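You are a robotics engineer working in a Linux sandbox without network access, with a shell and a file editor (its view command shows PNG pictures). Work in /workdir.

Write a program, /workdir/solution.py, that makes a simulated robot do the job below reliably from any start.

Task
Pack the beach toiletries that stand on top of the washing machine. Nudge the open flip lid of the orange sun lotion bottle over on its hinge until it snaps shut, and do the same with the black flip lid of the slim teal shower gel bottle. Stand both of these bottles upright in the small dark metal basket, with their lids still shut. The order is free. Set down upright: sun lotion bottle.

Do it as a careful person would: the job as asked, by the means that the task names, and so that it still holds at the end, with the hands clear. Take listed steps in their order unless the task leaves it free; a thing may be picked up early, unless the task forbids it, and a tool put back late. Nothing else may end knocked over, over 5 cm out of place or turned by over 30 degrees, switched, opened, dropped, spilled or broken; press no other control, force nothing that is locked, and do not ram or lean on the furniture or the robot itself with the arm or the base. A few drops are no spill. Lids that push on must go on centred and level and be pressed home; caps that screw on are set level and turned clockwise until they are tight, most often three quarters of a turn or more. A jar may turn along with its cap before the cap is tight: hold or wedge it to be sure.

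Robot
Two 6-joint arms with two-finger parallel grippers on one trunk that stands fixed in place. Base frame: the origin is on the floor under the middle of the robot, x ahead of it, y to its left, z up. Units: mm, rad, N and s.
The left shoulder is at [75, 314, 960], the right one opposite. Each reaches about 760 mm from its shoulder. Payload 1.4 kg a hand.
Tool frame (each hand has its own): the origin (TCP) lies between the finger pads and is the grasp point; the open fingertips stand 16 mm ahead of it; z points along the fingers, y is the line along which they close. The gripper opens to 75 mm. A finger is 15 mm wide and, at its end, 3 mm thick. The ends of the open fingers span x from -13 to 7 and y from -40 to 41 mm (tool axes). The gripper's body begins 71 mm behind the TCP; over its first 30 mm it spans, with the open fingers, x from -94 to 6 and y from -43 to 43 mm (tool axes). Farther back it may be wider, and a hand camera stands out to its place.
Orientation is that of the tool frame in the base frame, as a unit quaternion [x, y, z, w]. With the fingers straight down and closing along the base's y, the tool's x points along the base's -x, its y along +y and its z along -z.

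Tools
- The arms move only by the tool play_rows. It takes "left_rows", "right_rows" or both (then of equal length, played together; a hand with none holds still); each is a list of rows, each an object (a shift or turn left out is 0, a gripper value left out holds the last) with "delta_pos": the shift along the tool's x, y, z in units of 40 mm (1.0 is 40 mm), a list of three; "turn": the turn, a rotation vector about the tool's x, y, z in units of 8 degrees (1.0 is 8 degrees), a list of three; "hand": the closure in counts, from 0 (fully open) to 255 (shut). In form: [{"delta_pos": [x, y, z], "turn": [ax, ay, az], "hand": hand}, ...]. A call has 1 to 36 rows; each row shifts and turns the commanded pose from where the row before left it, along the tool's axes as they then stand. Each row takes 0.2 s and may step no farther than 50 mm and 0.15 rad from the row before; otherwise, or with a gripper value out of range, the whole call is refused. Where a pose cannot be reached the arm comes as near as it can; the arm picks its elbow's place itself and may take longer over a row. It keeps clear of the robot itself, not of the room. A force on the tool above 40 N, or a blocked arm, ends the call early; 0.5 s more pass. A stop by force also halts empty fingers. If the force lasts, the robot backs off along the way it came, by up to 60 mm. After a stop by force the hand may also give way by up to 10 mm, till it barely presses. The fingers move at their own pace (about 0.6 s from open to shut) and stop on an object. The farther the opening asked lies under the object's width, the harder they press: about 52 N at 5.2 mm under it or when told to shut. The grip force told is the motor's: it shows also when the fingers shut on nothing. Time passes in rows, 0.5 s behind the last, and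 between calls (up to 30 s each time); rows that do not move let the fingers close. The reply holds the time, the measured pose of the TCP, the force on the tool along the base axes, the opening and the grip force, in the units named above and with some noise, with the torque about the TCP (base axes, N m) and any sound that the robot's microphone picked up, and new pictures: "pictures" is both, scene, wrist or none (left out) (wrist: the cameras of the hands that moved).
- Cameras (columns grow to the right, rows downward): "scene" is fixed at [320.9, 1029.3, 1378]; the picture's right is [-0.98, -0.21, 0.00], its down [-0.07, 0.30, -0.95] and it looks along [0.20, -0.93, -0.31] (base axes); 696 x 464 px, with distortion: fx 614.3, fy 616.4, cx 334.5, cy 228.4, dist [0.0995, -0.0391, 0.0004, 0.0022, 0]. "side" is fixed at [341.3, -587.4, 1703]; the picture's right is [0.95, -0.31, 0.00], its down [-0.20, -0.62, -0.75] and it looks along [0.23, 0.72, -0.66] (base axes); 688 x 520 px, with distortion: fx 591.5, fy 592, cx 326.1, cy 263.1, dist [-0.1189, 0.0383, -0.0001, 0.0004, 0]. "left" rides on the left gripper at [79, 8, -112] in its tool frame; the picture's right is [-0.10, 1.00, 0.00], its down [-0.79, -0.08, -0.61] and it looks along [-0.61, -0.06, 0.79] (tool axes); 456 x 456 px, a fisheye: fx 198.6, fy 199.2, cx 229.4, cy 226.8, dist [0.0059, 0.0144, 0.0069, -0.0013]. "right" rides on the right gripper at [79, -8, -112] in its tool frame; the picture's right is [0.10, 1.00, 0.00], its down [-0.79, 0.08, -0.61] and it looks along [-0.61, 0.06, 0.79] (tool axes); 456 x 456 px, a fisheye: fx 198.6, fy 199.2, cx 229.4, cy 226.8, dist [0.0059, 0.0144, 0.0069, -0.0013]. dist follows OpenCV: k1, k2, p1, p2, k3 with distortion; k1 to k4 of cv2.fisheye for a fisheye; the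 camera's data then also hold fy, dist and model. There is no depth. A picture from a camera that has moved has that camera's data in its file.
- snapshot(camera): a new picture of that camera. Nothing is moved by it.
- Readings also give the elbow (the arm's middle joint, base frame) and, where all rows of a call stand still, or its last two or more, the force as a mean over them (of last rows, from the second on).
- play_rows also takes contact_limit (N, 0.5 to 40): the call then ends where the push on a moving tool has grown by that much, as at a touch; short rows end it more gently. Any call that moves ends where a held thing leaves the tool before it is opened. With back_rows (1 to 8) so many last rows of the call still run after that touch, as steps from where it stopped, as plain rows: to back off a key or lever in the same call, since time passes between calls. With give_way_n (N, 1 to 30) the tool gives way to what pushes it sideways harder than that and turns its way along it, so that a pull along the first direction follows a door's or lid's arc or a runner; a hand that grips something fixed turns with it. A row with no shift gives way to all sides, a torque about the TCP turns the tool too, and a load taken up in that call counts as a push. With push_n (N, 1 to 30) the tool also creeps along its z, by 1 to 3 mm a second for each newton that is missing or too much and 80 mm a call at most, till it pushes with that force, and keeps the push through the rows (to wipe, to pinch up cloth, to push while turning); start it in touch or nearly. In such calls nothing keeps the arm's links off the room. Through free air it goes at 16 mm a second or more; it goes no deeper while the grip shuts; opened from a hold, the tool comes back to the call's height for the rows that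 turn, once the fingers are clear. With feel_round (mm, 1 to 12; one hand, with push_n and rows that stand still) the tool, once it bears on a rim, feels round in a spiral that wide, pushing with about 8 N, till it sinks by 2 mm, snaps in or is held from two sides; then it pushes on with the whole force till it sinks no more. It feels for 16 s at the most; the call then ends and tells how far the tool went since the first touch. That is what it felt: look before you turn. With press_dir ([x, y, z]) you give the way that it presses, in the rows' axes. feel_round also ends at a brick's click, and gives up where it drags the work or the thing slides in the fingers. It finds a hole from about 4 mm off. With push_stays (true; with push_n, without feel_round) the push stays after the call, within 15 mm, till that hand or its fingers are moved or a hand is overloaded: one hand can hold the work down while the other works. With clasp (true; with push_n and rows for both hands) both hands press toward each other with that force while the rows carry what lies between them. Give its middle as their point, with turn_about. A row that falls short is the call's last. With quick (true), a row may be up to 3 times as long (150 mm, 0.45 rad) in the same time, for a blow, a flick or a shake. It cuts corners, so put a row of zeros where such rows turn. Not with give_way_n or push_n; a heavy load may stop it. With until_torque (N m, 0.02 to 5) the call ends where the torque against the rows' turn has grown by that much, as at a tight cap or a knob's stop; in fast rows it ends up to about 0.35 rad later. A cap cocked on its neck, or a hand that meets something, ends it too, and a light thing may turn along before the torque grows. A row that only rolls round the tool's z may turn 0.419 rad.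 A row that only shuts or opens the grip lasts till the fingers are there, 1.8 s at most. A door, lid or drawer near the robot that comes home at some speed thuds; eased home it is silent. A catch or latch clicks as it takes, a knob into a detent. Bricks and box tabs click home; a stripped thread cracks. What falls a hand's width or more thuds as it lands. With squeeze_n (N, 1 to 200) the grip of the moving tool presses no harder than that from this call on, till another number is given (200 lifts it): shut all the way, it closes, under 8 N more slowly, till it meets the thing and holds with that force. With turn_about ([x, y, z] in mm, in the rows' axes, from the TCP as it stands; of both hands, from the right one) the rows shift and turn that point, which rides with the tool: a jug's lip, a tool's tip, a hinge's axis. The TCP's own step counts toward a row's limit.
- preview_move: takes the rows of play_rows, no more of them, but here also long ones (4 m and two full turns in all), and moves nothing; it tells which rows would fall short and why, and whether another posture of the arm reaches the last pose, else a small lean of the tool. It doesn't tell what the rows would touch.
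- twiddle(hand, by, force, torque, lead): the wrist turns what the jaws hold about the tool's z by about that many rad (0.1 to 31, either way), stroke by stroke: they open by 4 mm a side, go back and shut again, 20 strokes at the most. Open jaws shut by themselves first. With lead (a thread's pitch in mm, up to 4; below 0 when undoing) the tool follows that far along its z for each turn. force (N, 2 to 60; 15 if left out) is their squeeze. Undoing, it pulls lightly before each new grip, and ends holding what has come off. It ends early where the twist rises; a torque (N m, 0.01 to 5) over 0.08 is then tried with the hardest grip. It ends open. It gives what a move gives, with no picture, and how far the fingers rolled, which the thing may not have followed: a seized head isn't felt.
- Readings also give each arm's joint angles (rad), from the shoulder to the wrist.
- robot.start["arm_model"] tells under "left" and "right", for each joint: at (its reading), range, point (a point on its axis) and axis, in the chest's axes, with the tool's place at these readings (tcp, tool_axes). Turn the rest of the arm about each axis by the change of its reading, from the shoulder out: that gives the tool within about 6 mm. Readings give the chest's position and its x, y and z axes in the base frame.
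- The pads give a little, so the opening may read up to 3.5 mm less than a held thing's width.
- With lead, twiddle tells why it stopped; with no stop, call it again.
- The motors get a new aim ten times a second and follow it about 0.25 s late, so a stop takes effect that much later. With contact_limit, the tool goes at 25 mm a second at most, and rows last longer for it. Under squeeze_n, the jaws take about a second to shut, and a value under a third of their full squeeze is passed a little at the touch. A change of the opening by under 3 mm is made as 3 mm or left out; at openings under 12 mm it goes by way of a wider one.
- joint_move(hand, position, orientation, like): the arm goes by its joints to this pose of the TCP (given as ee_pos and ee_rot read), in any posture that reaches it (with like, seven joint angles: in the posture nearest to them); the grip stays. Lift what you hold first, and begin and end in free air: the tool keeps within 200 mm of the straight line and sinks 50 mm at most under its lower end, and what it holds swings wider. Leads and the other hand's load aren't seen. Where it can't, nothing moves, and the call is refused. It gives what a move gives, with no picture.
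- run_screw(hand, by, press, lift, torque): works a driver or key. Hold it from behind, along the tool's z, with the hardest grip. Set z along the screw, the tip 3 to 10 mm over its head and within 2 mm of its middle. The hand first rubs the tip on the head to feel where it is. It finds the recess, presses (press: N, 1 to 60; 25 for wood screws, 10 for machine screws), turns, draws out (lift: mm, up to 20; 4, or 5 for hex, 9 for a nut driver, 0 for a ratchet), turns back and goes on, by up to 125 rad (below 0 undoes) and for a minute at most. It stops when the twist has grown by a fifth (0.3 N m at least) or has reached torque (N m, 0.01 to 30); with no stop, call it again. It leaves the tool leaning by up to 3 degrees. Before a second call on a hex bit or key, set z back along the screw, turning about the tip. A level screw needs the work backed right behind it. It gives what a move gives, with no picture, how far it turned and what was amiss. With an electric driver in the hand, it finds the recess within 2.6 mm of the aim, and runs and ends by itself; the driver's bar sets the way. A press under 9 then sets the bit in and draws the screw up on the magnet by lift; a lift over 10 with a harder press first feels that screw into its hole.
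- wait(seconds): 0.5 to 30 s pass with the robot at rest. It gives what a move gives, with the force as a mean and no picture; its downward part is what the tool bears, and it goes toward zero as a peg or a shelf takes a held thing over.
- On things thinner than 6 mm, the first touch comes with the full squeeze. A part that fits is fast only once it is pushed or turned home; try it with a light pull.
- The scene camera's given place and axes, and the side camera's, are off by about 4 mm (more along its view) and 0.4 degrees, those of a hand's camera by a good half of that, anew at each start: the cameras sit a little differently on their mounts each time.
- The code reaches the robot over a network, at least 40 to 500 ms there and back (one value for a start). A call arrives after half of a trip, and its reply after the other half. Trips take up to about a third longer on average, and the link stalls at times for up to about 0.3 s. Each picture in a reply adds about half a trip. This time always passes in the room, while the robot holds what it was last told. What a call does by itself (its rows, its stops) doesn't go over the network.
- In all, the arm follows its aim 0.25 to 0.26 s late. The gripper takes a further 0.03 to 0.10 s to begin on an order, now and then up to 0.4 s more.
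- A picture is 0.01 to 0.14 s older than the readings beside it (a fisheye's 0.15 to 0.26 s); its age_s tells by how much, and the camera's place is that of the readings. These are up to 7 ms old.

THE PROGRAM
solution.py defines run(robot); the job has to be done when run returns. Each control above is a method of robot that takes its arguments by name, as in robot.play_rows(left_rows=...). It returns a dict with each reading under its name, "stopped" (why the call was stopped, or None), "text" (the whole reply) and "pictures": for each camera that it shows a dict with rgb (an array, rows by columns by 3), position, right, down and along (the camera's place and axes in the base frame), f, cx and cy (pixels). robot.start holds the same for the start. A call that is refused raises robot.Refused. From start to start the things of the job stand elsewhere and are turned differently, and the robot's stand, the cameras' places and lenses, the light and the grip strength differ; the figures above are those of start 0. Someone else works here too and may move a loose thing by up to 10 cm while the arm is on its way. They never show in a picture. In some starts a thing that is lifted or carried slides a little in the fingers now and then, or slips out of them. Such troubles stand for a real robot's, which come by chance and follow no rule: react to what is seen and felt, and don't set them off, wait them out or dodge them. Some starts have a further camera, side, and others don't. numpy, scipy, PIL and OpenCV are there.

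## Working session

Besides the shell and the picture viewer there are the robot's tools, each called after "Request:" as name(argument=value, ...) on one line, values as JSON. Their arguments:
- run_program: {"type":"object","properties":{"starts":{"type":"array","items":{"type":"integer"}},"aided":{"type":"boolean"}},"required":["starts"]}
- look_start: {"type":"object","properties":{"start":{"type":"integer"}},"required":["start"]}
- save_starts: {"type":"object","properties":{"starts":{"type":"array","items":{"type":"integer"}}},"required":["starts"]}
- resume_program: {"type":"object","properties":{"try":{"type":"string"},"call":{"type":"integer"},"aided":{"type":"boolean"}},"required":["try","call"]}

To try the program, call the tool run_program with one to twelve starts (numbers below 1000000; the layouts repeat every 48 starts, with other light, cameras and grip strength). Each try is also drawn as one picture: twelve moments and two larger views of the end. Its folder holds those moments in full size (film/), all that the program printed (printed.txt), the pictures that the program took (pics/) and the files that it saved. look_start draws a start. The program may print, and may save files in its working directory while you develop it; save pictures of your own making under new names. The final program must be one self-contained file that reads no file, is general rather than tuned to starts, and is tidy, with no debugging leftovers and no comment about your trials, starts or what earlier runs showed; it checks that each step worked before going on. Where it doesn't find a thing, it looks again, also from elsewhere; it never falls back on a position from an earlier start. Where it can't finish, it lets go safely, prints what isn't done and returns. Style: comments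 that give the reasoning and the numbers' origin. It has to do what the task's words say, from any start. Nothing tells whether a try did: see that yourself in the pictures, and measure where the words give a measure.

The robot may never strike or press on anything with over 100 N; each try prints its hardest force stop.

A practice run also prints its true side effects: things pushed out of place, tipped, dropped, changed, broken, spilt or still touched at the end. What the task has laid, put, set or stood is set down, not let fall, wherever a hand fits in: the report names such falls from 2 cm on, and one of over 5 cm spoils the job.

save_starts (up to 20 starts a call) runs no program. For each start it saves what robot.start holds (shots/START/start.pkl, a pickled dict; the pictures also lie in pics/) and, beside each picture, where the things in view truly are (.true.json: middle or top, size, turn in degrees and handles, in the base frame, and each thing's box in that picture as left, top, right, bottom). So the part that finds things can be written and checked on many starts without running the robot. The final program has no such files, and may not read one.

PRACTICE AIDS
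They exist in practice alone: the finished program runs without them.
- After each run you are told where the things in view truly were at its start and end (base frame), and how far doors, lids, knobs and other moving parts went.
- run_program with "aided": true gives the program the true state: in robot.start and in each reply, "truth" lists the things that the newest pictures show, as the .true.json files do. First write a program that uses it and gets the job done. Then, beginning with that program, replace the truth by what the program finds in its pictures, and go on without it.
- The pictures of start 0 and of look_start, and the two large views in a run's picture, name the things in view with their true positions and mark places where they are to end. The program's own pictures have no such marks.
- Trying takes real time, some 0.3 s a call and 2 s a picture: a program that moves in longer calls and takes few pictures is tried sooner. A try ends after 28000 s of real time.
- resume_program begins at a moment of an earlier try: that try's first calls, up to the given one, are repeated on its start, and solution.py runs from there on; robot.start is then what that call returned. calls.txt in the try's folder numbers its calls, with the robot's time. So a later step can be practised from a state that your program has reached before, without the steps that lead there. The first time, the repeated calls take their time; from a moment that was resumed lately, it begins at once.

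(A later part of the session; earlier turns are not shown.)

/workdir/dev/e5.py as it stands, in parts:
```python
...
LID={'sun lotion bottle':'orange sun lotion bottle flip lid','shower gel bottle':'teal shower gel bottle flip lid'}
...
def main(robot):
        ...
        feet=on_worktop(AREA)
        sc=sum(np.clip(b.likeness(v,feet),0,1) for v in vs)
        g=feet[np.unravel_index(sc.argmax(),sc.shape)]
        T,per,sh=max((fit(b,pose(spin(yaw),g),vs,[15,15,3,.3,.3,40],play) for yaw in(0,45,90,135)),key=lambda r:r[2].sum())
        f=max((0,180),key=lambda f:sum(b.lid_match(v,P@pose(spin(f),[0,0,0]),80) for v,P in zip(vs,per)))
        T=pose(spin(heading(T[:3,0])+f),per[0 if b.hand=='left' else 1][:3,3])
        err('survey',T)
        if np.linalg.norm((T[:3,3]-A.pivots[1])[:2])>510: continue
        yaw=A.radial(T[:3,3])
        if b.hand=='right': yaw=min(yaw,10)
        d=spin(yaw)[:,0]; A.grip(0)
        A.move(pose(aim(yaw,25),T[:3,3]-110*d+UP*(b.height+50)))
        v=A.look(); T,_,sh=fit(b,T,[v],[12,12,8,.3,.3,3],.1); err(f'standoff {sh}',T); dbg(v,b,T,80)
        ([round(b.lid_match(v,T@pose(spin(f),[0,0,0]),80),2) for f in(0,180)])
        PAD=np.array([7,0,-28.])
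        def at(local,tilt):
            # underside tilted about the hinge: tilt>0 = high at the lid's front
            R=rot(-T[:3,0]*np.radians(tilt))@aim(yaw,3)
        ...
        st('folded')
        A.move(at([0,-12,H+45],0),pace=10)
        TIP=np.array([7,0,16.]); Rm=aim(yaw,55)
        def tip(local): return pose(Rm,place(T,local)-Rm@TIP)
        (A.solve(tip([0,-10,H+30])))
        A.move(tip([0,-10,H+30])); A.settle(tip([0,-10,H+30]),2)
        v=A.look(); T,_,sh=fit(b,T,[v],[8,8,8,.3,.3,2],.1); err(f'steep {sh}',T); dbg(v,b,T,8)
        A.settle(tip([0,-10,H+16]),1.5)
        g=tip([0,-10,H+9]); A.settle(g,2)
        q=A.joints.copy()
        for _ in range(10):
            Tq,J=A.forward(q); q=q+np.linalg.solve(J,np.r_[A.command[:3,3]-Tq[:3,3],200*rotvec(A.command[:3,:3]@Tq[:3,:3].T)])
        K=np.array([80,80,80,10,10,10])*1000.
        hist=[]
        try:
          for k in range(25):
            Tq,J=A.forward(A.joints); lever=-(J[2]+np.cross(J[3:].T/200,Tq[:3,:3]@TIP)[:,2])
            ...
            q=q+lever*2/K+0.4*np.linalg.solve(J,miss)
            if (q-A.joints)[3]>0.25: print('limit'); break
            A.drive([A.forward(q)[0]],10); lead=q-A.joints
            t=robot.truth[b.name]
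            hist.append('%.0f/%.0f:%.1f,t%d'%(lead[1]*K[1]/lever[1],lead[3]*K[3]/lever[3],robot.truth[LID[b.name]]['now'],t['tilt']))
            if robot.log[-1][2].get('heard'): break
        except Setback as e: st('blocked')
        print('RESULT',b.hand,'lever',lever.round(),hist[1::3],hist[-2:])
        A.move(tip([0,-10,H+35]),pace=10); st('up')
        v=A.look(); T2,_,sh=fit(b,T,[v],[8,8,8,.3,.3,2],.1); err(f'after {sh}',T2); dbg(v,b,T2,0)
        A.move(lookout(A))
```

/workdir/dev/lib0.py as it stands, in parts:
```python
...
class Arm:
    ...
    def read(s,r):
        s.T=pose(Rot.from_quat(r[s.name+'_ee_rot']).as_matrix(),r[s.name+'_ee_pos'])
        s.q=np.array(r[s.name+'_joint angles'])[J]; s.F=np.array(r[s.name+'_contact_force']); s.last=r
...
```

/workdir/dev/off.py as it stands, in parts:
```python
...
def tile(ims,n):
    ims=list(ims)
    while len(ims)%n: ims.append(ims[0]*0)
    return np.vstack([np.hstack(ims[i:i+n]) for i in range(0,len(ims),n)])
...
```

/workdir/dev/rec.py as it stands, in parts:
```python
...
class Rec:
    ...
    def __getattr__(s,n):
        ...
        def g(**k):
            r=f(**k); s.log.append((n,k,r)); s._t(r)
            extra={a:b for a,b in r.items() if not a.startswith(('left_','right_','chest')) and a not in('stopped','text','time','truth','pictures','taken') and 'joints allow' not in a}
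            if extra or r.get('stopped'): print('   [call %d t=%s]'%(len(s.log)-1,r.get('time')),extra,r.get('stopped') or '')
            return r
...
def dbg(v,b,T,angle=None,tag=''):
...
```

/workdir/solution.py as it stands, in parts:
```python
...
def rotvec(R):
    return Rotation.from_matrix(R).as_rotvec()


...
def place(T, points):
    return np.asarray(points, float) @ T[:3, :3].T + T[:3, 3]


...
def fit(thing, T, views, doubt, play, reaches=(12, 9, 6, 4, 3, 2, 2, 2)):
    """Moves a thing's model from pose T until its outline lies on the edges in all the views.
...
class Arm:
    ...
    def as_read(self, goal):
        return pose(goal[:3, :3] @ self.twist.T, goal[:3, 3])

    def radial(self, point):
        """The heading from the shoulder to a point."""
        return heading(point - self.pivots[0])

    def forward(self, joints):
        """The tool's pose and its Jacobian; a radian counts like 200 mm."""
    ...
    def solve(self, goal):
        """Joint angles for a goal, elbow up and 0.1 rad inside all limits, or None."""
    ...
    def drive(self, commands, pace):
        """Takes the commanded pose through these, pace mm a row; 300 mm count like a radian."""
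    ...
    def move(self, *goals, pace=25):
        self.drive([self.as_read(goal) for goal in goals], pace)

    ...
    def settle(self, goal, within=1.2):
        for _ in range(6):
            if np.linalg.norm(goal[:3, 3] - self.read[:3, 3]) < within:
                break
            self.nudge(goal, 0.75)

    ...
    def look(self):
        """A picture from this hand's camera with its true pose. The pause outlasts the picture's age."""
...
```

Request:
run_program(starts=[14,16,27,1,5,29], aided=true)

```text
start 14: the program ran to its end; ended at 124 s after 97 calls; force stops 1, the hardest at 40 N; side effects: none; picture: runs/013_start14/film.png
truly, at the start (base frame, mm): orange sun lotion bottle flip lid middle [562.0, 233.0, 1016.0], turned to 80.0 degrees (shut 0.0, open 150.0); teal shower gel bottle flip lid middle [525.0, -166.0, 1036.0], turned to 80.0 degrees (shut 0.0, open 150.0); sun lotion bottle middle [561.0, 248.0, 926.0], turned -177.0 degrees; top basket top [595.0, 27.0, 854.0], turned -151.0 degrees; shower gel bottle middle [537.0, -157.0, 936.0], turned 127.0 degrees; washing machine start button middle [494.0, -225.0, 760.0], slid to -0.0 (shut 0.0, open 2.0); tumble dryer water tank middle [548.0, -412.0, 768.0], slid to 0.0 (shut 0.0, open 200.0); washing machine soap drawer middle [577.0, 216.0, 770.0], slid to 0.0 (shut 0.0, open 200.0); washing machine power button middle [494.0, -120.0, 760.0], slid to -0.0 (shut 0.0, open 2.0); washing machine program dial middle [486.0, 35.0, 776.0], turned to 0.0 degrees (shut 0.0, open 315.0); tumble dryer program dial middle [466.0, -595.0, 776.0], turned to 0.0 degrees (shut 0.0, open 315.0); wire basket middle [595.0, 27.0, 902.0], turned -151.0 degrees; laundry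 liquid bottle middle [780.0, 200.0, 950.0], turned -90.0 degrees; laundry liquid bottle cap middle [780.0, 200.0, 1043.0], turned -90.0 degrees; t-shirt middle [767.0, -554.0, 880.0], its own corners [[713.0, -399.0, 858.0], [829.0, -392.0, 855.0], [685.0, -499.0, 856.0], [851.0, -496.0, 861.0]], 26% lying open
truly, at the end (base frame, mm): orange sun lotion bottle flip lid middle [561.0, 249.0, 1006.0], turned to -0.0 degrees (shut 0.0, open 150.0); teal shower gel bottle flip lid middle [539.0, -155.0, 1026.0], turned to -0.0 degrees (shut 0.0, open 150.0); sun lotion bottle middle [561.0, 248.0, 926.0], turned -178.0 degrees; top basket top [595.0, 27.0, 854.0], turned -151.0 degrees; shower gel bottle middle [539.0, -155.0, 936.0], turned 126.0 degrees; washing machine start button middle [494.0, -225.0, 760.0], slid to -0.0 (shut 0.0, open 2.0); washing machine power button middle [494.0, -120.0, 760.0], slid to -0.0 (shut 0.0, open 2.0); laundry liquid bottle cap middle [780.0, 200.0, 1043.0], turned -90.0 degrees; washing machine soap drawer middle [577.0, 216.0, 770.0], slid to 0.0 (shut 0.0, open 200.0); wire basket middle [595.0, 27.0, 902.0], turned -151.0 degrees; tumble dryer water tank middle [548.0, -412.0, 768.0], slid to 0.0 (shut 0.0, open 200.0); washing machine program dial middle [486.0, 35.0, 776.0], turned to 0.0 degrees (shut 0.0, open 315.0); laundry liquid bottle middle [780.0, 200.0, 950.0], turned -90.0 degrees; fabric conditioner bottle cap middle [780.0, 60.0, 1043.0], turned -90.0 degrees
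truly, parts that move: orange sun lotion bottle flip lid turns from 0 (shut) to 150 (open) degrees: 80 at the start, -0 to 80 on the way, -0 at the end; teal shower gel bottle flip lid turns from 0 (shut) to 150 (open) degrees: 80 at the start, -0 to 80 on the way, -0 at the end; washing machine start button slides from 0 (shut) to 2 (open) mm: -0 at the start, -0 to -0 on the way, -0 at the end; tumble dryer water tank slides from 0 (shut) to 200 (open) mm: 0 at the start, 0 to 0 on the way, 0 at the end; washing machine soap drawer slides from 0 (shut) to 200 (open) mm: 0 at the start, 0 to 0 on the way, 0 at the end; washing machine power button slides from 0 (shut) to 2 (open) mm: -0 at the start, -0 to -0 on the way, -0 at the end; washing machine program dial turns from 0 (shut) to 315 (open) degrees: 0 at the start, 0 to 0 on the way, 0 at the end; tumble dryer program dial turns from 0 (shut) to 315 (open) degrees: 0 at the start, 0 to 0 on the way, 0 at the end
r': '1, the hardest at 40 N'} 
   [call 58 t=73.7] {'stops so far': '1, the hardest at 40 N'} 
   [call 59 t=75.0] {'stops so far': '1, the hardest at 40 N'} 
   [call 61 t=77.5] {'stops so far': '1, the hardest at 40 N'} 
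   [call 62 t=78.8] {'stops so far': '1, the hardest at 40 N'} 
   [call 63 t=80.0] {'stops so far': '1, the hardest at 40 N'} 
   [call 65 t=81.8] {'stops so far': '1, the hardest at 40 N'} 
   [call 66 t=83.0] {'stops so far': '1, the hardest at 40 N'} 
   [call 67 t=84.0] {'stops so far': '1, the hardest at 40 N'} 
   [call 68 t=85.0] {'stops so far': '1, the hardest at 40 N'} 
   [call 69 t=86.2] {'stops so far': '1, the hardest at 40 N'} 
   [call 70 t=87.4] {'stops so far': '1, the hardest at 40 N'} 
   [call 71 t=88.6] {'stops so far': '1, the hardest at 40 N'} 
   [call 72 t=89.9] {'stops so far': '1, the hardest at 40 N'} 
   [call 73 t=91.0] {'stops so far': '1, the hardest at 40 N'} 
   [call 74 t=92.4] {'stops so far': '1, the hardest at 40 N'} 
   [call 75 t=93.4] {'stops so far': '1, the hardest at 40 N'} 
   [call 76 t=95.0] {'stops so far': '1, the hardest at 40 N'} 
   [call 77 t=98.0] {'stops so far': '1, the hardest at 40 N'} 
   [call 78 t=99.0] {'stops so far': '1, the hardest at 40 N'} 
   [call 79 t=100.2] {'stops so far': '1, the hardest at 40 N'} 
   [call 81 t=102.3] {'stops so far': '1, the hardest at 40 N'} 
   [call 82 t=103.3] {'stops so far': '1, the hardest at 40 N'} 
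   [call 83 t=104.2] {'stops so far': '1, the hardest at 40 N'} 
   [call 84 t=105.2] {'stops so far': '1, the hardest at 40 N'} 
   [call 85 t=106.5] {'stops so far': '1, the hardest at 40 N'} 
   [call 86 t=107.7] {'stops so far': '1, the hardest at 40 N'} 
   [call 87 t=108.9] {'stops so far': '1, the hardest at 40 N'} 
   [call 88 t=110.0] {'stops so far': '1, the hardest at 40 N'} 
   [call 89 t=111.5] {'stops so far': '1, the hardest at 40 N'} 
   [call 90 t=112.7] {'stops so far': '1, the hardest at 40 N'} 
   [call 91 t=113.8] {'stops so far': '1, the hardest at 40 N'} 
   [call 92 t=115.0] {'stops so far': '1, the hardest at 40 N'} 
   [call 93 t=116.2] {'heard': 'click', 'stops so far': '1, the hardest at 40 N'} 
RESULT right lever [ -0. 492. 337. 102.  -5.   0.] ['3/5:7.2,t0', '9/9:6.4,t0', '14/14:5.0,t0'] ['14/14:5.0,t0', '15/16:-0.0,t0']
   [call 94 t=119.3] {'stops so far': '1, the hardest at 40 N'} 
   [call 95 t=120.7] {'stops so far': '1, the hardest at 40 N'} 
   [call 97 t=123.6] {'stops so far': '1, the hardest at 40 N'}

start 16: the program ran to its end; ended at 126 s after 100 calls; force stops 0; side effects: none; picture: runs/013_start16/film.png
truly, at the start (base frame, mm): orange sun lotion bottle flip lid middle [558.0, 150.0, 1016.0], turned to 80.0 degrees (shut 0.0, open 150.0); teal shower gel bottle flip lid middle [534.0, -193.0, 1036.0], turned to 80.0 degrees (shut 0.0, open 150.0); sun lotion bottle middle [548.0, 161.0, 926.0], turned -138.0 degrees; top basket top [596.0, -34.0, 854.0], turned -85.0 degrees; shower gel bottle middle [521.0, -188.0, 936.0], turned -112.0 degrees; washing machine start button middle [494.0, -275.0, 760.0], slid to -0.0 (shut 0.0, open 2.0); washing machine power button middle [494.0,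 -170.0, 760.0], slid to -0.0 (shut 0.0, open 2.0); washing machine soap drawer middle [577.0, 166.0, 770.0], slid to 0.0 (shut 0.0, open 200.0); tumble dryer water tank middle [548.0, -462.0, 768.0], slid to 0.0 (shut 0.0, open 200.0); washing machine program dial middle [486.0, -15.0, 776.0], turned to 0.0 degrees (shut 0.0, open 315.0); wire basket middle [596.0, -34.0, 902.0], turned -85.0 degrees; tumble dryer program dial middle [466.0, -645.0, 776.0], turned to 0.0 degrees (shut 0.0, open 315.0); laundry liquid bottle middle [780.0, 150.0, 950.0], turned -90.0 degrees; laundry liquid bottle cap middle [780.0, 150.0, 1043.0], turned -90.0 degrees
truly, at the end (base frame, mm): orange sun lotion bottle flip lid middle [548.0, 161.0, 1006.0], turned to -0.0 degrees (shut 0.0, open 150.0); teal shower gel bottle flip lid middle [521.0, -188.0, 1028.0], turned to 8.1 degrees (shut 0.0, open 150.0); sun lotion bottle middle [548.0, 161.0, 926.0], turned -138.0 degrees; top basket top [596.0, -34.0, 854.0], turned -85.0 degrees; shower gel bottle middle [521.0, -188.0, 936.0], turned -112.0 degrees; laundry liquid bottle cap middle [780.0, 150.0, 1043.0], turned -90.0 degrees; washing machine soap drawer middle [577.0, 166.0, 770.0], slid to 0.0 (shut 0.0, open 200.0); wire basket middle [596.0, -34.0, 902.0], turned -85.0 degrees; laundry liquid bottle middle [780.0, 150.0, 950.0], turned -90.0 degrees; washing machine start button middle [494.0, -275.0, 760.0], slid to -0.0 (shut 0.0, open 2.0)
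truly, parts that move: orange sun lotion bottle flip lid turns from 0 (shut) to 150 (open) degrees: 80 at the start, -0 to 80 on the way, -0 at the end; teal shower gel bottle flip lid turns from 0 (shut) to 150 (open) degrees: 80 at the start, 5.4 to 80 on the way, 8.1 at the end; washing machine start button slides from 0 (shut) to 2 (open) mm: -0 at the start, -0 to -0 on the way, -0 at the end; washing machine power button slides from 0 (shut) to 2 (open) mm: -0 at the start, -0 to -0 on the way, -0 at the end; washing machine soap drawer slides from 0 (shut) to 200 (open) mm: 0 at the start, 0 to 0 on the way, 0 at the end; tumble dryer water tank slides from 0 (shut) to 200 (open) mm: 0 at the start, 0 to 0 on the way, 0 at the end; washing machine program dial turns from 0 (shut) to 315 (open) degrees: 0 at the start, 0 to 0 on the way, 0 at the end; tumble dryer program dial turns from 0 (shut) to 315 (open) degrees: 0 at the start, 0 to 0 on the way, 0 at the end
   [call 43 t=54.0] {'heard': 'click'} 
RESULT left lever [  0. 470. 337.  92.   1.  -1.] ['2/2:6.6,t0', '7/5:-0.0,t0'] ['6/4:5.6,t0', '7/5:-0.0,t0']
limit
RESULT right lever [ -0. 450. 334.  89.  -4.   1.] ['7/6:7.6,t0', '11/11:7.0,t0', '18/17:6.5,t0', '22/20:6.0,t0', '29/26:5.6,t0'] ['31/27:5.4,t0', '33/29:5.4,t1']

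start 27: the program ran to its end; ended at 104 s after 92 calls; force stops 0; side effects: sun lotion bottle tipped; sun lotion bottle on the floor; picture: runs/013_start27/film.png
truly, at the start (base frame, mm): orange sun lotion bottle flip lid middle [551.0, 210.0, 1016.0], turned to 80.0 degrees (shut 0.0, open 150.0); teal shower gel bottle flip lid middle [537.0, -170.0, 1036.0], turned to 80.0 degrees (shut 0.0, open 150.0); sun lotion bottle middle [564.0, 203.0, 926.0], turned 62.0 degrees; top basket top [618.0, -11.0, 854.0], turned 12.0 degrees; shower gel bottle middle [530.0, -183.0, 936.0], turned -29.0 degrees; washing machine start button middle [494.0, -225.0, 760.0], slid to -0.0 (shut 0.0, open 2.0); tumble dryer water tank middle [548.0, -412.0, 768.0], slid to 0.0 (shut 0.0, open 200.0); washing machine soap drawer middle [577.0, 216.0, 770.0], slid to 0.0 (shut 0.0, open 200.0); washing machine power button middle [494.0, -120.0, 760.0], slid to -0.0 (shut 0.0, open 2.0); washing machine program dial middle [486.0, 35.0, 776.0], turned to 0.0 degrees (shut 0.0, open 315.0); tumble dryer program dial middle [466.0, -595.0, 776.0], turned to 0.0 degrees (shut 0.0, open 315.0); wire basket middle [618.0, -11.0, 902.0], turned 12.0 degrees; laundry liquid bottle middle [780.0, 200.0, 950.0], turned -90.0 degrees; laundry liquid bottle cap middle [780.0, 200.0, 1043.0], turned -90.0 degrees; t-shirt middle [767.0, -554.0, 880.0], its own corners [[713.0, -399.0, 858.0], [829.0, -392.0, 855.0], [685.0, -499.0, 856.0], [851.0, -496.0, 861.0]], 26% lying open
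truly, at the end (base frame, mm): orange sun lotion bottle flip lid middle [199.0, 354.0, 15.0], turned to 8.0 degrees (shut 0.0, open 150.0); teal shower gel bottle flip lid middle [532.0, -184.0, 1026.0], turned to -0.0 degrees (shut 0.0, open 150.0); sun lotion bottle middle [126.0, 317.0, 17.0], turned -63.0 degrees; top basket top [618.0, -11.0, 854.0], turned 12.0 degrees; shower gel bottle middle [532.0, -183.0, 936.0], turned -28.0 degrees; washing machine soap drawer middle [577.0, 216.0, 770.0], slid to 0.1 (shut 0.0, open 200.0); washing machine start button middle [494.0, -225.0, 760.0], slid to -0.0 (shut 0.0, open 2.0); washing machine program dial middle [486.0, 35.0, 776.0], turned to 0.0 degrees (shut 0.0, open 315.0); washing machine power button middle [494.0, -120.0, 760.0], slid to -0.0 (shut 0.0, open 2.0); laundry liquid bottle cap middle [780.0, 200.0, 1043.0], turned -90.0 degrees; tumble dryer water tank middle [548.0, -412.0, 768.0], slid to 0.0 (shut 0.0, open 200.0); wire basket middle [618.0, -11.0, 902.0], turned 12.0 degrees; laundry liquid bottle middle [780.0, 200.0, 950.0], turned -90.0 degrees
truly, parts that move: orange sun lotion bottle flip lid turns from 0 (shut) to 150 (open) degrees: 80 at the start, 6.8 to 80 on the way, 8 at the end; teal shower gel bottle flip lid turns from 0 (shut) to 150 (open) degrees: 80 at the start, -0 to 80 on the way, -0 at the end; washing machine start button slides from 0 (shut) to 2 (open) mm: -0 at the start, -0 to -0 on the way, -0 at the end; tumble dryer water tank slides from 0 (shut) to 200 (open) mm: 0 at the start, 0 to 0 on the way, 0 at the end; washing machine soap drawer slides from 0 (shut) to 200 (open) mm: 0 at the start, 0 to 0.1 on the way, 0.1 at the end; washing machine power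 button slides from 0 (shut) to 2 (open) mm: -0 at the start, -0 to -0 on the way, -0 at the end; washing machine program dial turns from 0 (shut) to 315 (open) degrees: 0 at the start, 0 to 0 on the way, 0 at the end; tumble dryer program dial turns from 0 (shut) to 315 (open) degrees: 0 at the start, 0 to 0 on the way, 0 at the end
   [call 31 t=37.6] {'left hand out of reach, approached as far as the arm can': "row 1 (row 1: the arm can't take that pose from this posture; short by 4.0 mm and 0.0 rad)"} 
   [call 34 t=40.7] {'left hand out of reach, approached as far as the arm can': "row 1 (row 1: the arm can't take that pose from this posture; short by 5.0 mm and 0.0 rad)"} 
   [call 35 t=41.5] {'left hand out of reach, approached as far as the arm can': "row 1 (row 1: the arm can't take that pose from this posture; short by 3.0 mm and 0.0 rad)"} 
   [call 36 t=42.3] {'left hand out of reach, approached as far as the arm can': "row 1 (row 1: the arm can't take that pose from this posture; short by 4.0 mm and 0.017 rad)"} 
limit
RESULT left lever [  0. 513. 321.  92.   6.  -2.] [] []
   [call 49 t=56.4] {'heard': 'thud'} 
   [call 88 t=97.5] {'heard': 'click'} 
RESULT right lever [ -0. 457. 337.  95.  -7.   2.] ['9/9:6.6,t1', '14/15:5.4,t0'] ['17/17:5.2,t0', '18/18:-0.0,t0']

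start 1: the program ran to its end; ended at 55 s after 51 calls; force stops 0; side effects: none; picture: runs/013_start1/film.png
truly, at the start (base frame, mm): orange sun lotion bottle flip lid middle [507.0, 200.0, 1016.0], turned to 80.0 degrees (shut 0.0, open 150.0); teal shower gel bottle flip lid middle [627.0, -284.0, 1036.0], turned to 80.0 degrees (shut 0.0, open 150.0); sun lotion bottle middle [521.0, 198.0, 926.0], turned 82.0 degrees; top basket top [603.0, -1.0, 854.0], turned 171.0 degrees; shower gel bottle middle [613.0, -286.0, 936.0], turned -81.0 degrees; washing machine start button middle [494.0, -275.0, 760.0], slid to -0.0 (shut 0.0, open 2.0); washing machine power button middle [494.0, -170.0, 760.0], slid to -0.0 (shut 0.0, open 2.0); tumble dryer water tank middle [548.0, -462.0, 768.0], slid to 0.0 (shut 0.0, open 200.0); washing machine soap drawer middle [577.0, 166.0, 770.0], slid to 0.0 (shut 0.0, open 200.0); washing machine program dial middle [486.0, -15.0, 776.0], turned to 0.0 degrees (shut 0.0, open 315.0); wire basket middle [603.0, -1.0, 902.0], turned 171.0 degrees; tumble dryer program dial middle [466.0, -645.0, 776.0], turned to 0.0 degrees (shut 0.0, open 315.0); laundry liquid bottle middle [780.0, 150.0, 950.0], turned -90.0 degrees; laundry liquid bottle cap middle [780.0, 150.0, 1043.0], turned -90.0 degrees
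truly, at the end (base frame, mm): orange sun lotion bottle flip lid middle [522.0, 198.0, 1008.0], turned to 8.1 degrees (shut 0.0, open 150.0); teal shower gel bottle flip lid middle [627.0, -284.0, 1036.0], turned to 80.0 degrees (shut 0.0, open 150.0); sun lotion bottle middle [522.0, 198.0, 926.0], turned 82.0 degrees; top basket top [603.0, -1.0, 854.0], turned 171.0 degrees; shower gel bottle middle [613.0, -286.0, 936.0], turned -81.0 degrees; washing machine start button middle [494.0, -275.0, 760.0], slid to -0.0 (shut 0.0, open 2.0); washing machine power button middle [494.0, -170.0, 760.0], slid to -0.0 (shut 0.0, open 2.0); washing machine soap drawer middle [577.0, 166.0, 770.0], slid to 0.0 (shut 0.0, open 200.0); laundry liquid bottle cap middle [780.0, 150.0, 1043.0], turned -90.0 degrees; wire basket middle [603.0, -1.0, 902.0], turned 171.0 degrees; tumble dryer water tank middle [548.0, -462.0, 768.0], slid to 0.0 (shut 0.0, open 200.0); washing machine program dial middle [486.0, -15.0, 776.0], turned to 0.0 degrees (shut 0.0, open 315.0); laundry liquid bottle middle [780.0, 150.0, 950.0], turned -90.0 degrees
truly, parts that move: orange sun lotion bottle flip lid turns from 0 (shut) to 150 (open) degrees: 80 at the start, 5.7 to 80 on the way, 8.1 at the end; teal shower gel bottle flip lid turns from 0 (shut) to 150 (open) degrees: 80 at the start, 80 to 80 on the way, 80 at the end; washing machine start button slides from 0 (shut) to 2 (open) mm: -0 at the start, -0 to -0 on the way, -0 at the end; washing machine power button slides from 0 (shut) to 2 (open) mm: -0 at the start, -0 to -0 on the way, -0 at the end; tumble dryer water tank slides from 0 (shut) to 200 (open) mm: 0 at the start, 0 to 0 on the way, 0 at the end; washing machine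 soap drawer slides from 0 (shut) to 200 (open) mm: 0 at the start, 0 to 0 on the way, 0 at the end; washing machine program dial turns from 0 (shut) to 315 (open) degrees: 0 at the start, 0 to 0 on the way, 0 at the end; tumble dryer program dial turns from 0 (shut) to 315 (open) degrees: 0 at the start, 0 to 0 on the way, 0 at the end
limit
RESULT left lever [  0. 462. 359. 110.   4.  -1.] ['3/6:7.5,t0', '9/12:6.7,t0', '15/17:6.3,t0'] ['17/20:6.0,t0', '19/21:5.7,t0']

start 5: the program ran to its end; ended at 80 s after 54 calls; force stops 0; side effects: none; picture: runs/013_start5/film.png
truly, at the start (base frame, mm): orange sun lotion bottle flip lid middle [671.0, 281.0, 1016.0], turned to 80.0 degrees (shut 0.0, open 150.0); teal shower gel bottle flip lid middle [531.0, -179.0, 1036.0], turned to 80.0 degrees (shut 0.0, open 150.0); sun lotion bottle middle [657.0, 276.0, 926.0], turned -69.0 degrees; top basket top [606.0, 47.0, 854.0], turned -165.0 degrees; shower gel bottle middle [538.0, -166.0, 936.0], turned 150.0 degrees; washing machine start button middle [494.0, -225.0, 760.0], slid to -0.0 (shut 0.0, open 2.0); tumble dryer water tank middle [548.0, -412.0, 768.0], slid to 0.0 (shut 0.0, open 200.0); washing machine soap drawer middle [577.0, 216.0, 770.0], slid to 0.0 (shut 0.0, open 200.0); washing machine power button middle [494.0, -120.0, 760.0], slid to -0.0 (shut 0.0, open 2.0); washing machine program dial middle [486.0, 35.0, 776.0], turned to 0.0 degrees (shut 0.0, open 315.0); tumble dryer program dial middle [466.0, -595.0, 776.0], turned to 0.0 degrees (shut 0.0, open 315.0); wire basket middle [606.0, 47.0, 902.0], turned -165.0 degrees; laundry liquid bottle middle [780.0, 200.0, 950.0], turned -90.0 degrees; laundry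 liquid bottle cap middle [780.0, 200.0, 1043.0], turned -90.0 degrees; t-shirt middle [767.0, -554.0, 880.0], its own corners [[713.0, -399.0, 858.0], [829.0, -392.0, 855.0], [685.0, -499.0, 856.0], [851.0, -496.0, 861.0]], 26% lying open
truly, at the end (base frame, mm): orange sun lotion bottle flip lid middle [671.0, 281.0, 1016.0], turned to 80.0 degrees (shut 0.0, open 150.0); teal shower gel bottle flip lid middle [541.0, -162.0, 1026.0], turned to -0.0 degrees (shut 0.0, open 150.0); sun lotion bottle middle [657.0, 276.0, 926.0], turned -69.0 degrees; top basket top [606.0, 47.0, 854.0], turned -165.0 degrees; shower gel bottle middle [541.0, -163.0, 936.0], turned 153.0 degrees; washing machine start button middle [494.0, -225.0, 760.0], slid to -0.0 (shut 0.0, open 2.0); wire basket middle [606.0, 47.0, 902.0], turned -165.0 degrees; washing machine soap drawer middle [577.0, 216.0, 770.0], slid to 0.0 (shut 0.0, open 200.0); laundry liquid bottle cap middle [780.0, 200.0, 1043.0], turned -90.0 degrees; washing machine power button middle [494.0, -120.0, 760.0], slid to -0.0 (shut 0.0, open 2.0); tumble dryer water tank middle [548.0, -412.0, 768.0], slid to 0.0 (shut 0.0, open 200.0); washing machine program dial middle [486.0, 35.0, 776.0], turned to 0.0 degrees (shut 0.0, open 315.0); laundry liquid bottle middle [780.0, 200.0, 950.0], turned -90.0 degrees; fabric conditioner bottle cap middle [780.0, 60.0, 1043.0], turned -90.0 degrees
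truly, parts that move: orange sun lotion bottle flip lid turns from 0 (shut) to 150 (open) degrees: 80 at the start, 80 to 80 on the way, 80 at the end; teal shower gel bottle flip lid turns from 0 (shut) to 150 (open) degrees: 80 at the start, -0 to 80 on the way, -0 at the end; washing machine start button slides from 0 (shut) to 2 (open) mm: -0 at the start, -0 to -0 on the way, -0 at the end; tumble dryer water tank slides from 0 (shut) to 200 (open) mm: 0 at the start, 0 to 0 on the way, 0 at the end; washing machine soap drawer slides from 0 (shut) to 200 (open) mm: 0 at the start, 0 to 0 on the way, 0 at the end; washing machine power button slides from 0 (shut) to 2 (open) mm: -0 at the start, -0 to -0 on the way, -0 at the end; washing machine program dial turns from 0 (shut) to 315 (open) degrees: 0 at the start, 0 to 0 on the way, 0 at the end; tumble dryer program dial turns from 0 (shut) to 315 (open) degrees: 0 at the start, 0 to 0 on the way, 0 at the end
   [call 50 t=71.7] {'heard': 'click'} 
RESULT right lever [ -0. 485. 334.  98. -10.   2.] ['7/5:7.1,t0', '13/11:6.3,t0', '19/16:5.3,t0'] ['19/16:5.1,t0', '21/19:-0.0,t1']

start 29: the program ran to its end; ended at 64 s after 58 calls; force stops 0; side effects: none; picture: runs/013_start29/film.png
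truly, at the start (base frame, mm): orange sun lotion bottle flip lid middle [539.0, 243.0, 1016.0], turned to 80.0 degrees (shut 0.0, open 150.0); teal shower gel bottle flip lid middle [679.0, -181.0, 1036.0], turned to 80.0 degrees (shut 0.0, open 150.0); sun lotion bottle middle [526.0, 236.0, 926.0], turned -61.0 degrees; top basket top [597.0, 19.0, 854.0], turned 126.0 degrees; shower gel bottle middle [665.0, -184.0, 936.0], turned -80.0 degrees; washing machine start button middle [494.0, -225.0, 760.0], slid to -0.0 (shut 0.0, open 2.0); tumble dryer water tank middle [548.0, -412.0, 768.0], slid to 0.0 (shut 0.0, open 200.0); washing machine soap drawer middle [577.0, 216.0, 770.0], slid to 0.0 (shut 0.0, open 200.0); washing machine power button middle [494.0, -120.0, 760.0], slid to -0.0 (shut 0.0, open 2.0); washing machine program dial middle [486.0, 35.0, 776.0], turned to 0.0 degrees (shut 0.0, open 315.0); tumble dryer program dial middle [466.0, -595.0, 776.0], turned to 0.0 degrees (shut 0.0, open 315.0); wire basket middle [597.0, 19.0, 902.0], turned 126.0 degrees; laundry liquid bottle middle [780.0, 200.0, 950.0], turned -90.0 degrees; laundry liquid bottle cap middle [780.0, 200.0, 1043.0], turned -90.0 degrees; t-shirt middle [767.0, -554.0, 880.0], its own corners [[713.0, -399.0, 858.0], [829.0, -392.0, 855.0], [685.0, -499.0, 856.0], [851.0, -496.0, 861.0]], 26% lying open
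truly, at the end (base frame, mm): orange sun lotion bottle flip lid middle [529.0, 236.0, 1006.0], turned to -0.0 degrees (shut 0.0, open 150.0); teal shower gel bottle flip lid middle [679.0, -181.0, 1036.0], turned to 80.0 degrees (shut 0.0, open 150.0); sun lotion bottle middle [529.0, 236.0, 926.0], turned -58.0 degrees; top basket top [597.0, 19.0, 854.0], turned 126.0 degrees; shower gel bottle middle [665.0, -184.0, 936.0], turned -80.0 degrees; washing machine start button middle [494.0, -225.0, 760.0], slid to -0.0 (shut 0.0, open 2.0); washing machine soap drawer middle [577.0, 216.0, 770.0], slid to 0.0 (shut 0.0, open 200.0); laundry liquid bottle cap middle [780.0, 200.0, 1043.0], turned -90.0 degrees; washing machine power button middle [494.0, -120.0, 760.0], slid to -0.0 (shut 0.0, open 2.0); wire basket middle [597.0, 19.0, 902.0], turned 126.0 degrees; tumble dryer water tank middle [548.0, -412.0, 768.0], slid to 0.0 (shut 0.0, open 200.0); washing machine program dial middle [486.0, 35.0, 776.0], turned to 0.0 degrees (shut 0.0, open 315.0); laundry liquid bottle middle [780.0, 200.0, 950.0], turned -90.0 degrees; fabric conditioner bottle cap middle [780.0, 60.0, 1043.0], turned -90.0 degrees
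truly, parts that move: orange sun lotion bottle flip lid turns from 0 (shut) to 150 (open) degrees: 80 at the start, -0 to 80 on the way, -0 at the end; teal shower gel bottle flip lid turns from 0 (shut) to 150 (open) degrees: 80 at the start, 80 to 80 on the way, 80 at the end; washing machine start button slides from 0 (shut) to 2 (open) mm: -0 at the start, -0 to -0 on the way, -0 at the end; tumble dryer water tank slides from 0 (shut) to 200 (open) mm: 0 at the start, 0 to 0 on the way, 0 at the end; washing machine soap drawer slides from 0 (shut) to 200 (open) mm: 0 at the start, 0 to 0 on the way, 0 at the end; washing machine power button slides from 0 (shut) to 2 (open) mm: -0 at the start, -0 to -0 on the way, -0 at the end; washing machine program dial turns from 0 (shut) to 315 (open) degrees: 0 at the start, 0 to 0 on the way, 0 at the end; tumble dryer program dial turns from 0 (shut) to 315 (open) degrees: 0 at the start, 0 to 0 on the way, 0 at the end
   [call 54 t=57.4] {'heard': 'click'} 
RESULT left lever [  0. 444. 367. 117.  -0.  -0.] ['6/4:7.0,t0', '11/9:5.4,t0'] ['13/12:5.0,t0', '14/12:-0.0,t0']
```

```bash
cd /workdir; sed -i "s/'pictures','taken')/'pictures','taken','stops so far')/" dev/rec.py; grep -v "stops so far': '1, the hardest at 40 N'} $" runs/013_start14/printed.txt | cut -c1-330; cd dev; python - <<'EOF'
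import cv2,glob
from off import tile
ims=[]
for s,ks in [(14,[2,3]),(16,[2,3,6,7]),(1,[2,3]),(27,[2,3]),(5,[2]),(29,[2])]:
    for k in ks:
        im=cv2.imread(f'/workdir/runs/013_start{s}/dbg{k:02d}.jpg')[400:680,316:596].copy(); cv2.putText(im,f'{s}/{k}',(5,20),0,0.7,(0,255,255),2); ims.append(im)
cv2.imwrite('m1.png',tile(ims,6))
EOF
```

```text
   [call 52 t=64.4] {'heard': 'click', 'stops so far': '1, the hardest at 40 N', 'stopped in row 2 (left hand)': 'the force on the tool passed its limit at 40 N (the readings are from after the stop); the commanded pose is now the measured one'} stopped in row 2 (left hand): the force on the tool passed its limit at 40 N (the re
blocked read [ 560.6  259.4 1025.6] cmd-read [0. 0. 0.] F [2. 0. 1.] lid -0.0 tilt 2 [561.0, 251.0]
RESULT left lever [  0. 480. 339.  96.   2.  -1.] ['7/5:6.8,t0', '12/9:5.8,t0'] ['14/11:5.5,t0', '15/11:5.0,t0']
RESULT right lever [ -0. 492. 337. 102.  -5.   0.] ['3/5:7.2,t0', '9/9:6.4,t0', '14/14:5.0,t0'] ['14/14:5.0,t0', '15/16:-0.0,t0']
```

View /workdir/dev/m1.png

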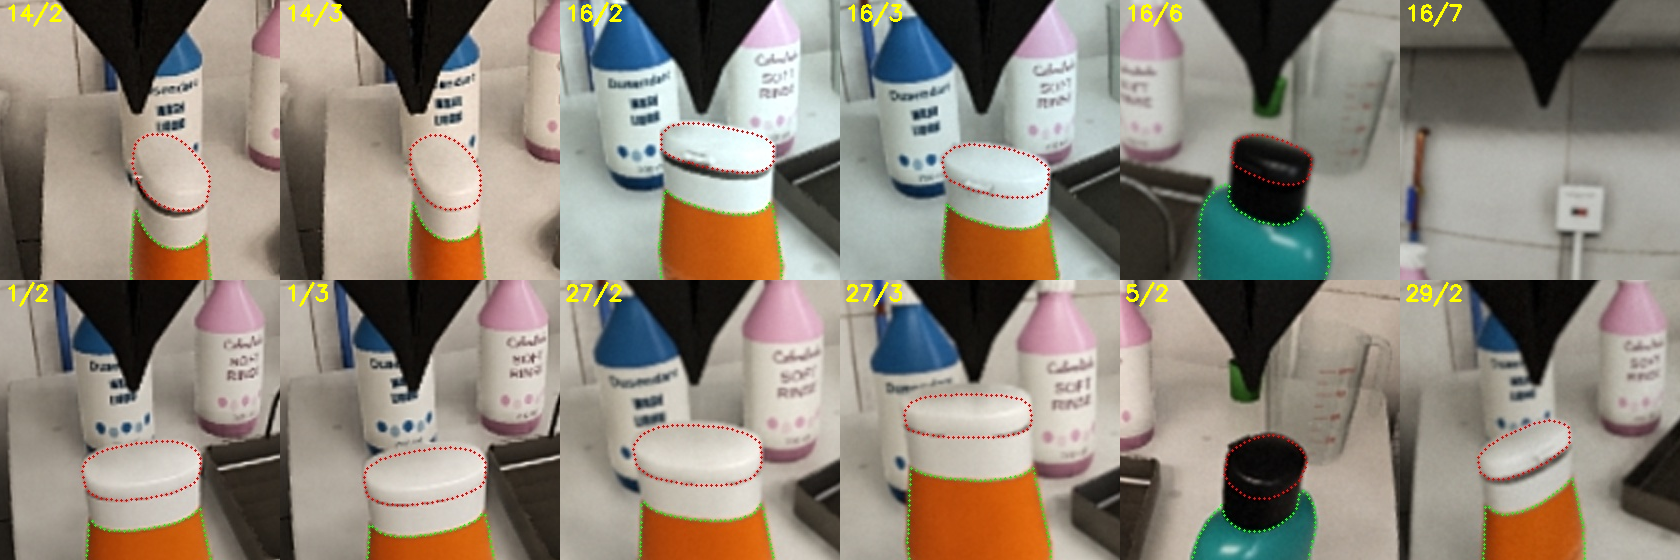

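```bash
cd /workdir; python - <<'EOF'
s=open('dev/e5.py').read()
a=s.index("        g=tip([0,-10,H+9]); A.settle(g,2)"); b=s.index("        A.move(tip([0,-10,H+35]),pace=10)")
s=s[:a]+'''        for yy in (-2,-6,-10,-13,-16):
          A.move(tip([0,yy,H+22]),pace=10); A.settle(tip([0,yy,H+18]),1)
          g=tip([0,yy,H+10]); A.settle(g,2)
          q=A.joints.copy()
          for _ in range(10):
            Tq,J=A.forward(q); q=q+np.linalg.solve(J,np.r_[A.command[:3,3]-Tq[:3,3],200*rotvec(A.command[:3,:3]@Tq[:3,:3].T)])
          K=np.array([80,80,80,10,10,10])*1000.
          hist=[]
          for k in range(5):
            Tq,J=A.forward(A.joints); lever=-(J[2]+np.cross(J[3:].T/200,Tq[:3,:3]@TIP)[:,2])
            gr=A.as_read(g); miss=np.r_[gr[:3,3]-A.read[:3,3],200*rotvec(gr[:3,:3]@A.read[:3,:3].T)]; miss[2]=0
            q=q+lever*2/K+0.4*np.linalg.solve(J,miss)
            A.drive([A.forward(q)[0]],10); lead=q-A.joints
            t=robot.truth[b.name]
            hist.append('%.0f/%.0f:%.1f,t%d'%(lead[1]*K[1]/lever[1],lead[3]*K[3]/lever[3],robot.truth[LID[b.name]]['now'],t['tilt']))
            if A.read[2,3]<g[2,3]-12: break
          v=A.look(); T2,_,sh=fit(b,T,[v],[8,8,8,2,2,2],.1); dbg(v,b,T2,7,str(yy))
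          print(b.hand,yy,hist[-2:],'tip in bottle',place(np.linalg.inv(T2),place(A.tool,TIP)).round(1))
          A.move(tip([0,yy,H+22]),pace=10)
          if robot.truth[LID[b.name]]['now']<1: break
'''+s[b:]
s=s.replace("        yaw=A.radial(T[:3,3])\n","        if np.linalg.norm((T[:3,3]-A.pivots[1])[:2])>480: continue\n        yaw=A.radial(T[:3,3])\n")
open('dev/e6.py','w').write(s)
EOF
cat src/[a-d]*.py dev/rec.py dev/e6.py > solution.py
```

```text
(no output)
```

Request:
run_program(starts=[16,1], aided=true)

```text
start 16: the program ran to its end; ended at 152 s after 130 calls; force stops 0; side effects: none; picture: runs/014_start16/film.png
truly, at the start (base frame, mm): orange sun lotion bottle flip lid middle [558.0, 150.0, 1016.0], turned to 80.0 degrees (shut 0.0, open 150.0); teal shower gel bottle flip lid middle [534.0, -193.0, 1036.0], turned to 80.0 degrees (shut 0.0, open 150.0); sun lotion bottle middle [548.0, 161.0, 926.0], turned -138.0 degrees; top basket top [596.0, -34.0, 854.0], turned -85.0 degrees; shower gel bottle middle [521.0, -188.0, 936.0], turned -112.0 degrees; washing machine start button middle [494.0, -275.0, 760.0], slid to -0.0 (shut 0.0, open 2.0); washing machine power button middle [494.0, -170.0, 760.0], slid to -0.0 (shut 0.0, open 2.0); washing machine soap drawer middle [577.0, 166.0, 770.0], slid to 0.0 (shut 0.0, open 200.0); tumble dryer water tank middle [548.0, -462.0, 768.0], slid to 0.0 (shut 0.0, open 200.0); washing machine program dial middle [486.0, -15.0, 776.0], turned to 0.0 degrees (shut 0.0, open 315.0); wire basket middle [596.0, -34.0, 902.0], turned -85.0 degrees; tumble dryer program dial middle [466.0, -645.0, 776.0], turned to 0.0 degrees (shut 0.0, open 315.0); laundry liquid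 bottle middle [780.0, 150.0, 950.0], turned -90.0 degrees; laundry liquid bottle cap middle [780.0, 150.0, 1043.0], turned -90.0 degrees
truly, at the end (base frame, mm): orange sun lotion bottle flip lid middle [558.0, 150.0, 1016.0], turned to 80.0 degrees (shut 0.0, open 150.0); teal shower gel bottle flip lid middle [522.0, -188.0, 1028.0], turned to 8.1 degrees (shut 0.0, open 150.0); sun lotion bottle middle [548.0, 161.0, 926.0], turned -138.0 degrees; top basket top [596.0, -34.0, 854.0], turned -85.0 degrees; shower gel bottle middle [522.0, -188.0, 936.0], turned -112.0 degrees; washing machine start button middle [494.0, -275.0, 760.0], slid to -0.0 (shut 0.0, open 2.0); washing machine power button middle [494.0, -170.0, 760.0], slid to -0.0 (shut 0.0, open 2.0); wire basket middle [596.0, -34.0, 902.0], turned -85.0 degrees; laundry liquid bottle cap middle [780.0, 150.0, 1043.0], turned -90.0 degrees; washing machine soap drawer middle [577.0, 166.0, 770.0], slid to 0.0 (shut 0.0, open 200.0); washing machine program dial middle [486.0, -15.0, 776.0], turned to 0.0 degrees (shut 0.0, open 315.0); tumble dryer water tank middle [548.0, -462.0, 768.0], slid to 0.0 (shut 0.0, open 200.0); laundry liquid bottle middle [780.0, 150.0, 950.0], turned -90.0 degrees
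truly, parts that move: orange sun lotion bottle flip lid turns from 0 (shut) to 150 (open) degrees: 80 at the start, 80 to 80 on the way, 80 at the end; teal shower gel bottle flip lid turns from 0 (shut) to 150 (open) degrees: 80 at the start, 6.6 to 80 on the way, 8.1 at the end; washing machine start button slides from 0 (shut) to 2 (open) mm: -0 at the start, -0 to -0 on the way, -0 at the end; washing machine power button slides from 0 (shut) to 2 (open) mm: -0 at the start, -0 to -0 on the way, -0 at the end; washing machine soap drawer slides from 0 (shut) to 200 (open) mm: 0 at the start, 0 to 0 on the way, 0 at the end; tumble dryer water tank slides from 0 (shut) to 200 (open) mm: 0 at the start, 0 to 0 on the way, 0 at the end; washing machine program dial turns from 0 (shut) to 315 (open) degrees: 0 at the start, 0 to 0 on the way, 0 at the end; tumble dryer program dial turns from 0 (shut) to 315 (open) degrees: 0 at the start, 0 to 0 on the way, 0 at the end
right -2 ['10/10:7.6,t0', '12/12:7.6,t0'] tip in bottle [ -0.4   0.  182.1]
right -6 ['9/8:7.5,t0', '10/10:7.4,t0'] tip in bottle [  1.2  -4.  182.3]
right -10 ['9/9:7.3,t0', '11/11:7.0,t0'] tip in bottle [-1.000e-01 -8.500e+00  1.831e+02]
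right -13 ['9/10:7.1,t0', '11/12:6.8,t0'] tip in bottle [ -0.2  -9.8 183.4]
right -16 ['10/8:6.8,t0', '12/10:6.6,t0'] tip in bottle [  0.6 -15.4 182.9]

start 1: the program ran to its end; ended at 109 s after 114 calls; force stops 0; side effects: none; picture: runs/014_start1/film.png
truly, at the start (base frame, mm): orange sun lotion bottle flip lid middle [507.0, 200.0, 1016.0], turned to 80.0 degrees (shut 0.0, open 150.0); teal shower gel bottle flip lid middle [627.0, -284.0, 1036.0], turned to 80.0 degrees (shut 0.0, open 150.0); sun lotion bottle middle [521.0, 198.0, 926.0], turned 82.0 degrees; top basket top [603.0, -1.0, 854.0], turned 171.0 degrees; shower gel bottle middle [613.0, -286.0, 936.0], turned -81.0 degrees; washing machine start button middle [494.0, -275.0, 760.0], slid to -0.0 (shut 0.0, open 2.0); washing machine power button middle [494.0, -170.0, 760.0], slid to -0.0 (shut 0.0, open 2.0); tumble dryer water tank middle [548.0, -462.0, 768.0], slid to 0.0 (shut 0.0, open 200.0); washing machine soap drawer middle [577.0, 166.0, 770.0], slid to 0.0 (shut 0.0, open 200.0); washing machine program dial middle [486.0, -15.0, 776.0], turned to 0.0 degrees (shut 0.0, open 315.0); wire basket middle [603.0, -1.0, 902.0], turned 171.0 degrees; tumble dryer program dial middle [466.0, -645.0, 776.0], turned to 0.0 degrees (shut 0.0, open 315.0); laundry liquid bottle middle [780.0, 150.0, 950.0], turned -90.0 degrees; laundry liquid bottle cap middle [780.0, 150.0, 1043.0], turned -90.0 degrees
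truly, at the end (base frame, mm): orange sun lotion bottle flip lid middle [521.0, 198.0, 1008.0], turned to 8.1 degrees (shut 0.0, open 150.0); teal shower gel bottle flip lid middle [627.0, -284.0, 1036.0], turned to 80.0 degrees (shut 0.0, open 150.0); sun lotion bottle middle [521.0, 198.0, 926.0], turned 82.0 degrees; top basket top [603.0, -1.0, 854.0], turned 171.0 degrees; shower gel bottle middle [613.0, -286.0, 936.0], turned -81.0 degrees; washing machine start button middle [494.0, -275.0, 760.0], slid to -0.0 (shut 0.0, open 2.0); washing machine power button middle [494.0, -170.0, 760.0], slid to -0.0 (shut 0.0, open 2.0); washing machine soap drawer middle [577.0, 166.0, 770.0], slid to 0.0 (shut 0.0, open 200.0); laundry liquid bottle cap middle [780.0, 150.0, 1043.0], turned -90.0 degrees; wire basket middle [603.0, -1.0, 902.0], turned 171.0 degrees; tumble dryer water tank middle [548.0, -462.0, 768.0], slid to 0.0 (shut 0.0, open 200.0); washing machine program dial middle [486.0, -15.0, 776.0], turned to 0.0 degrees (shut 0.0, open 315.0); laundry liquid bottle middle [780.0, 150.0, 950.0], turned -90.0 degrees
truly, parts that move: orange sun lotion bottle flip lid turns from 0 (shut) to 150 (open) degrees: 80 at the start, 6.7 to 80 on the way, 8.1 at the end; teal shower gel bottle flip lid turns from 0 (shut) to 150 (open) degrees: 80 at the start, 80 to 80 on the way, 80 at the end; washing machine start button slides from 0 (shut) to 2 (open) mm: -0 at the start, -0 to -0 on the way, -0 at the end; washing machine power button slides from 0 (shut) to 2 (open) mm: -0 at the start, -0 to -0 on the way, -0 at the end; tumble dryer water tank slides from 0 (shut) to 200 (open) mm: 0 at the start, 0 to 0 on the way, 0 at the end; washing machine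 soap drawer slides from 0 (shut) to 200 (open) mm: 0 at the start, 0 to 0 on the way, 0 at the end; washing machine program dial turns from 0 (shut) to 315 (open) degrees: 0 at the start, 0 to 0 on the way, 0 at the end; tumble dryer program dial turns from 0 (shut) to 315 (open) degrees: 0 at the start, 0 to 0 on the way, 0 at the end
left -2 ['8/7:7.6,t0', '9/9:7.4,t0'] tip in bottle [ -0.3  -2.5 161. ]
left -6 ['9/9:7.3,t0', '11/10:7.1,t0'] tip in bottle [ -0.5  -6.7 161.6]
left -10 ['8/10:7.2,t0', '10/12:7.0,t0'] tip in bottle [-1.000e-01 -1.100e+01  1.613e+02]
left -13 ['7/8:6.9,t0', '9/10:6.8,t0'] tip in bottle [ -0.2 -13.3 159.3]
left -16 ['2/4:7.6,t1', '4/2:8.0,t9'] tip in bottle [  0.3 -10.8 138.2]
```

```bash
cd /workdir/dev; python - <<'EOF'
import cv2,glob
from off import tile
ims=[]
for s in (16,1):
    for k in range(3,8):
        im=cv2.imread(f'/workdir/runs/014_start{s}/dbg{k:02d}.jpg')
        if im is None: continue
        im=cv2.resize(im[450:600,381:531],(300,300),interpolation=cv2.INTER_CUBIC); cv2.putText(im,f'{s}/{k}',(5,20),0,0.7,(0,255,255),2); ims.append(im)
cv2.imwrite('m1.png',tile(ims,5))
EOF
```

```text
(no output)
```

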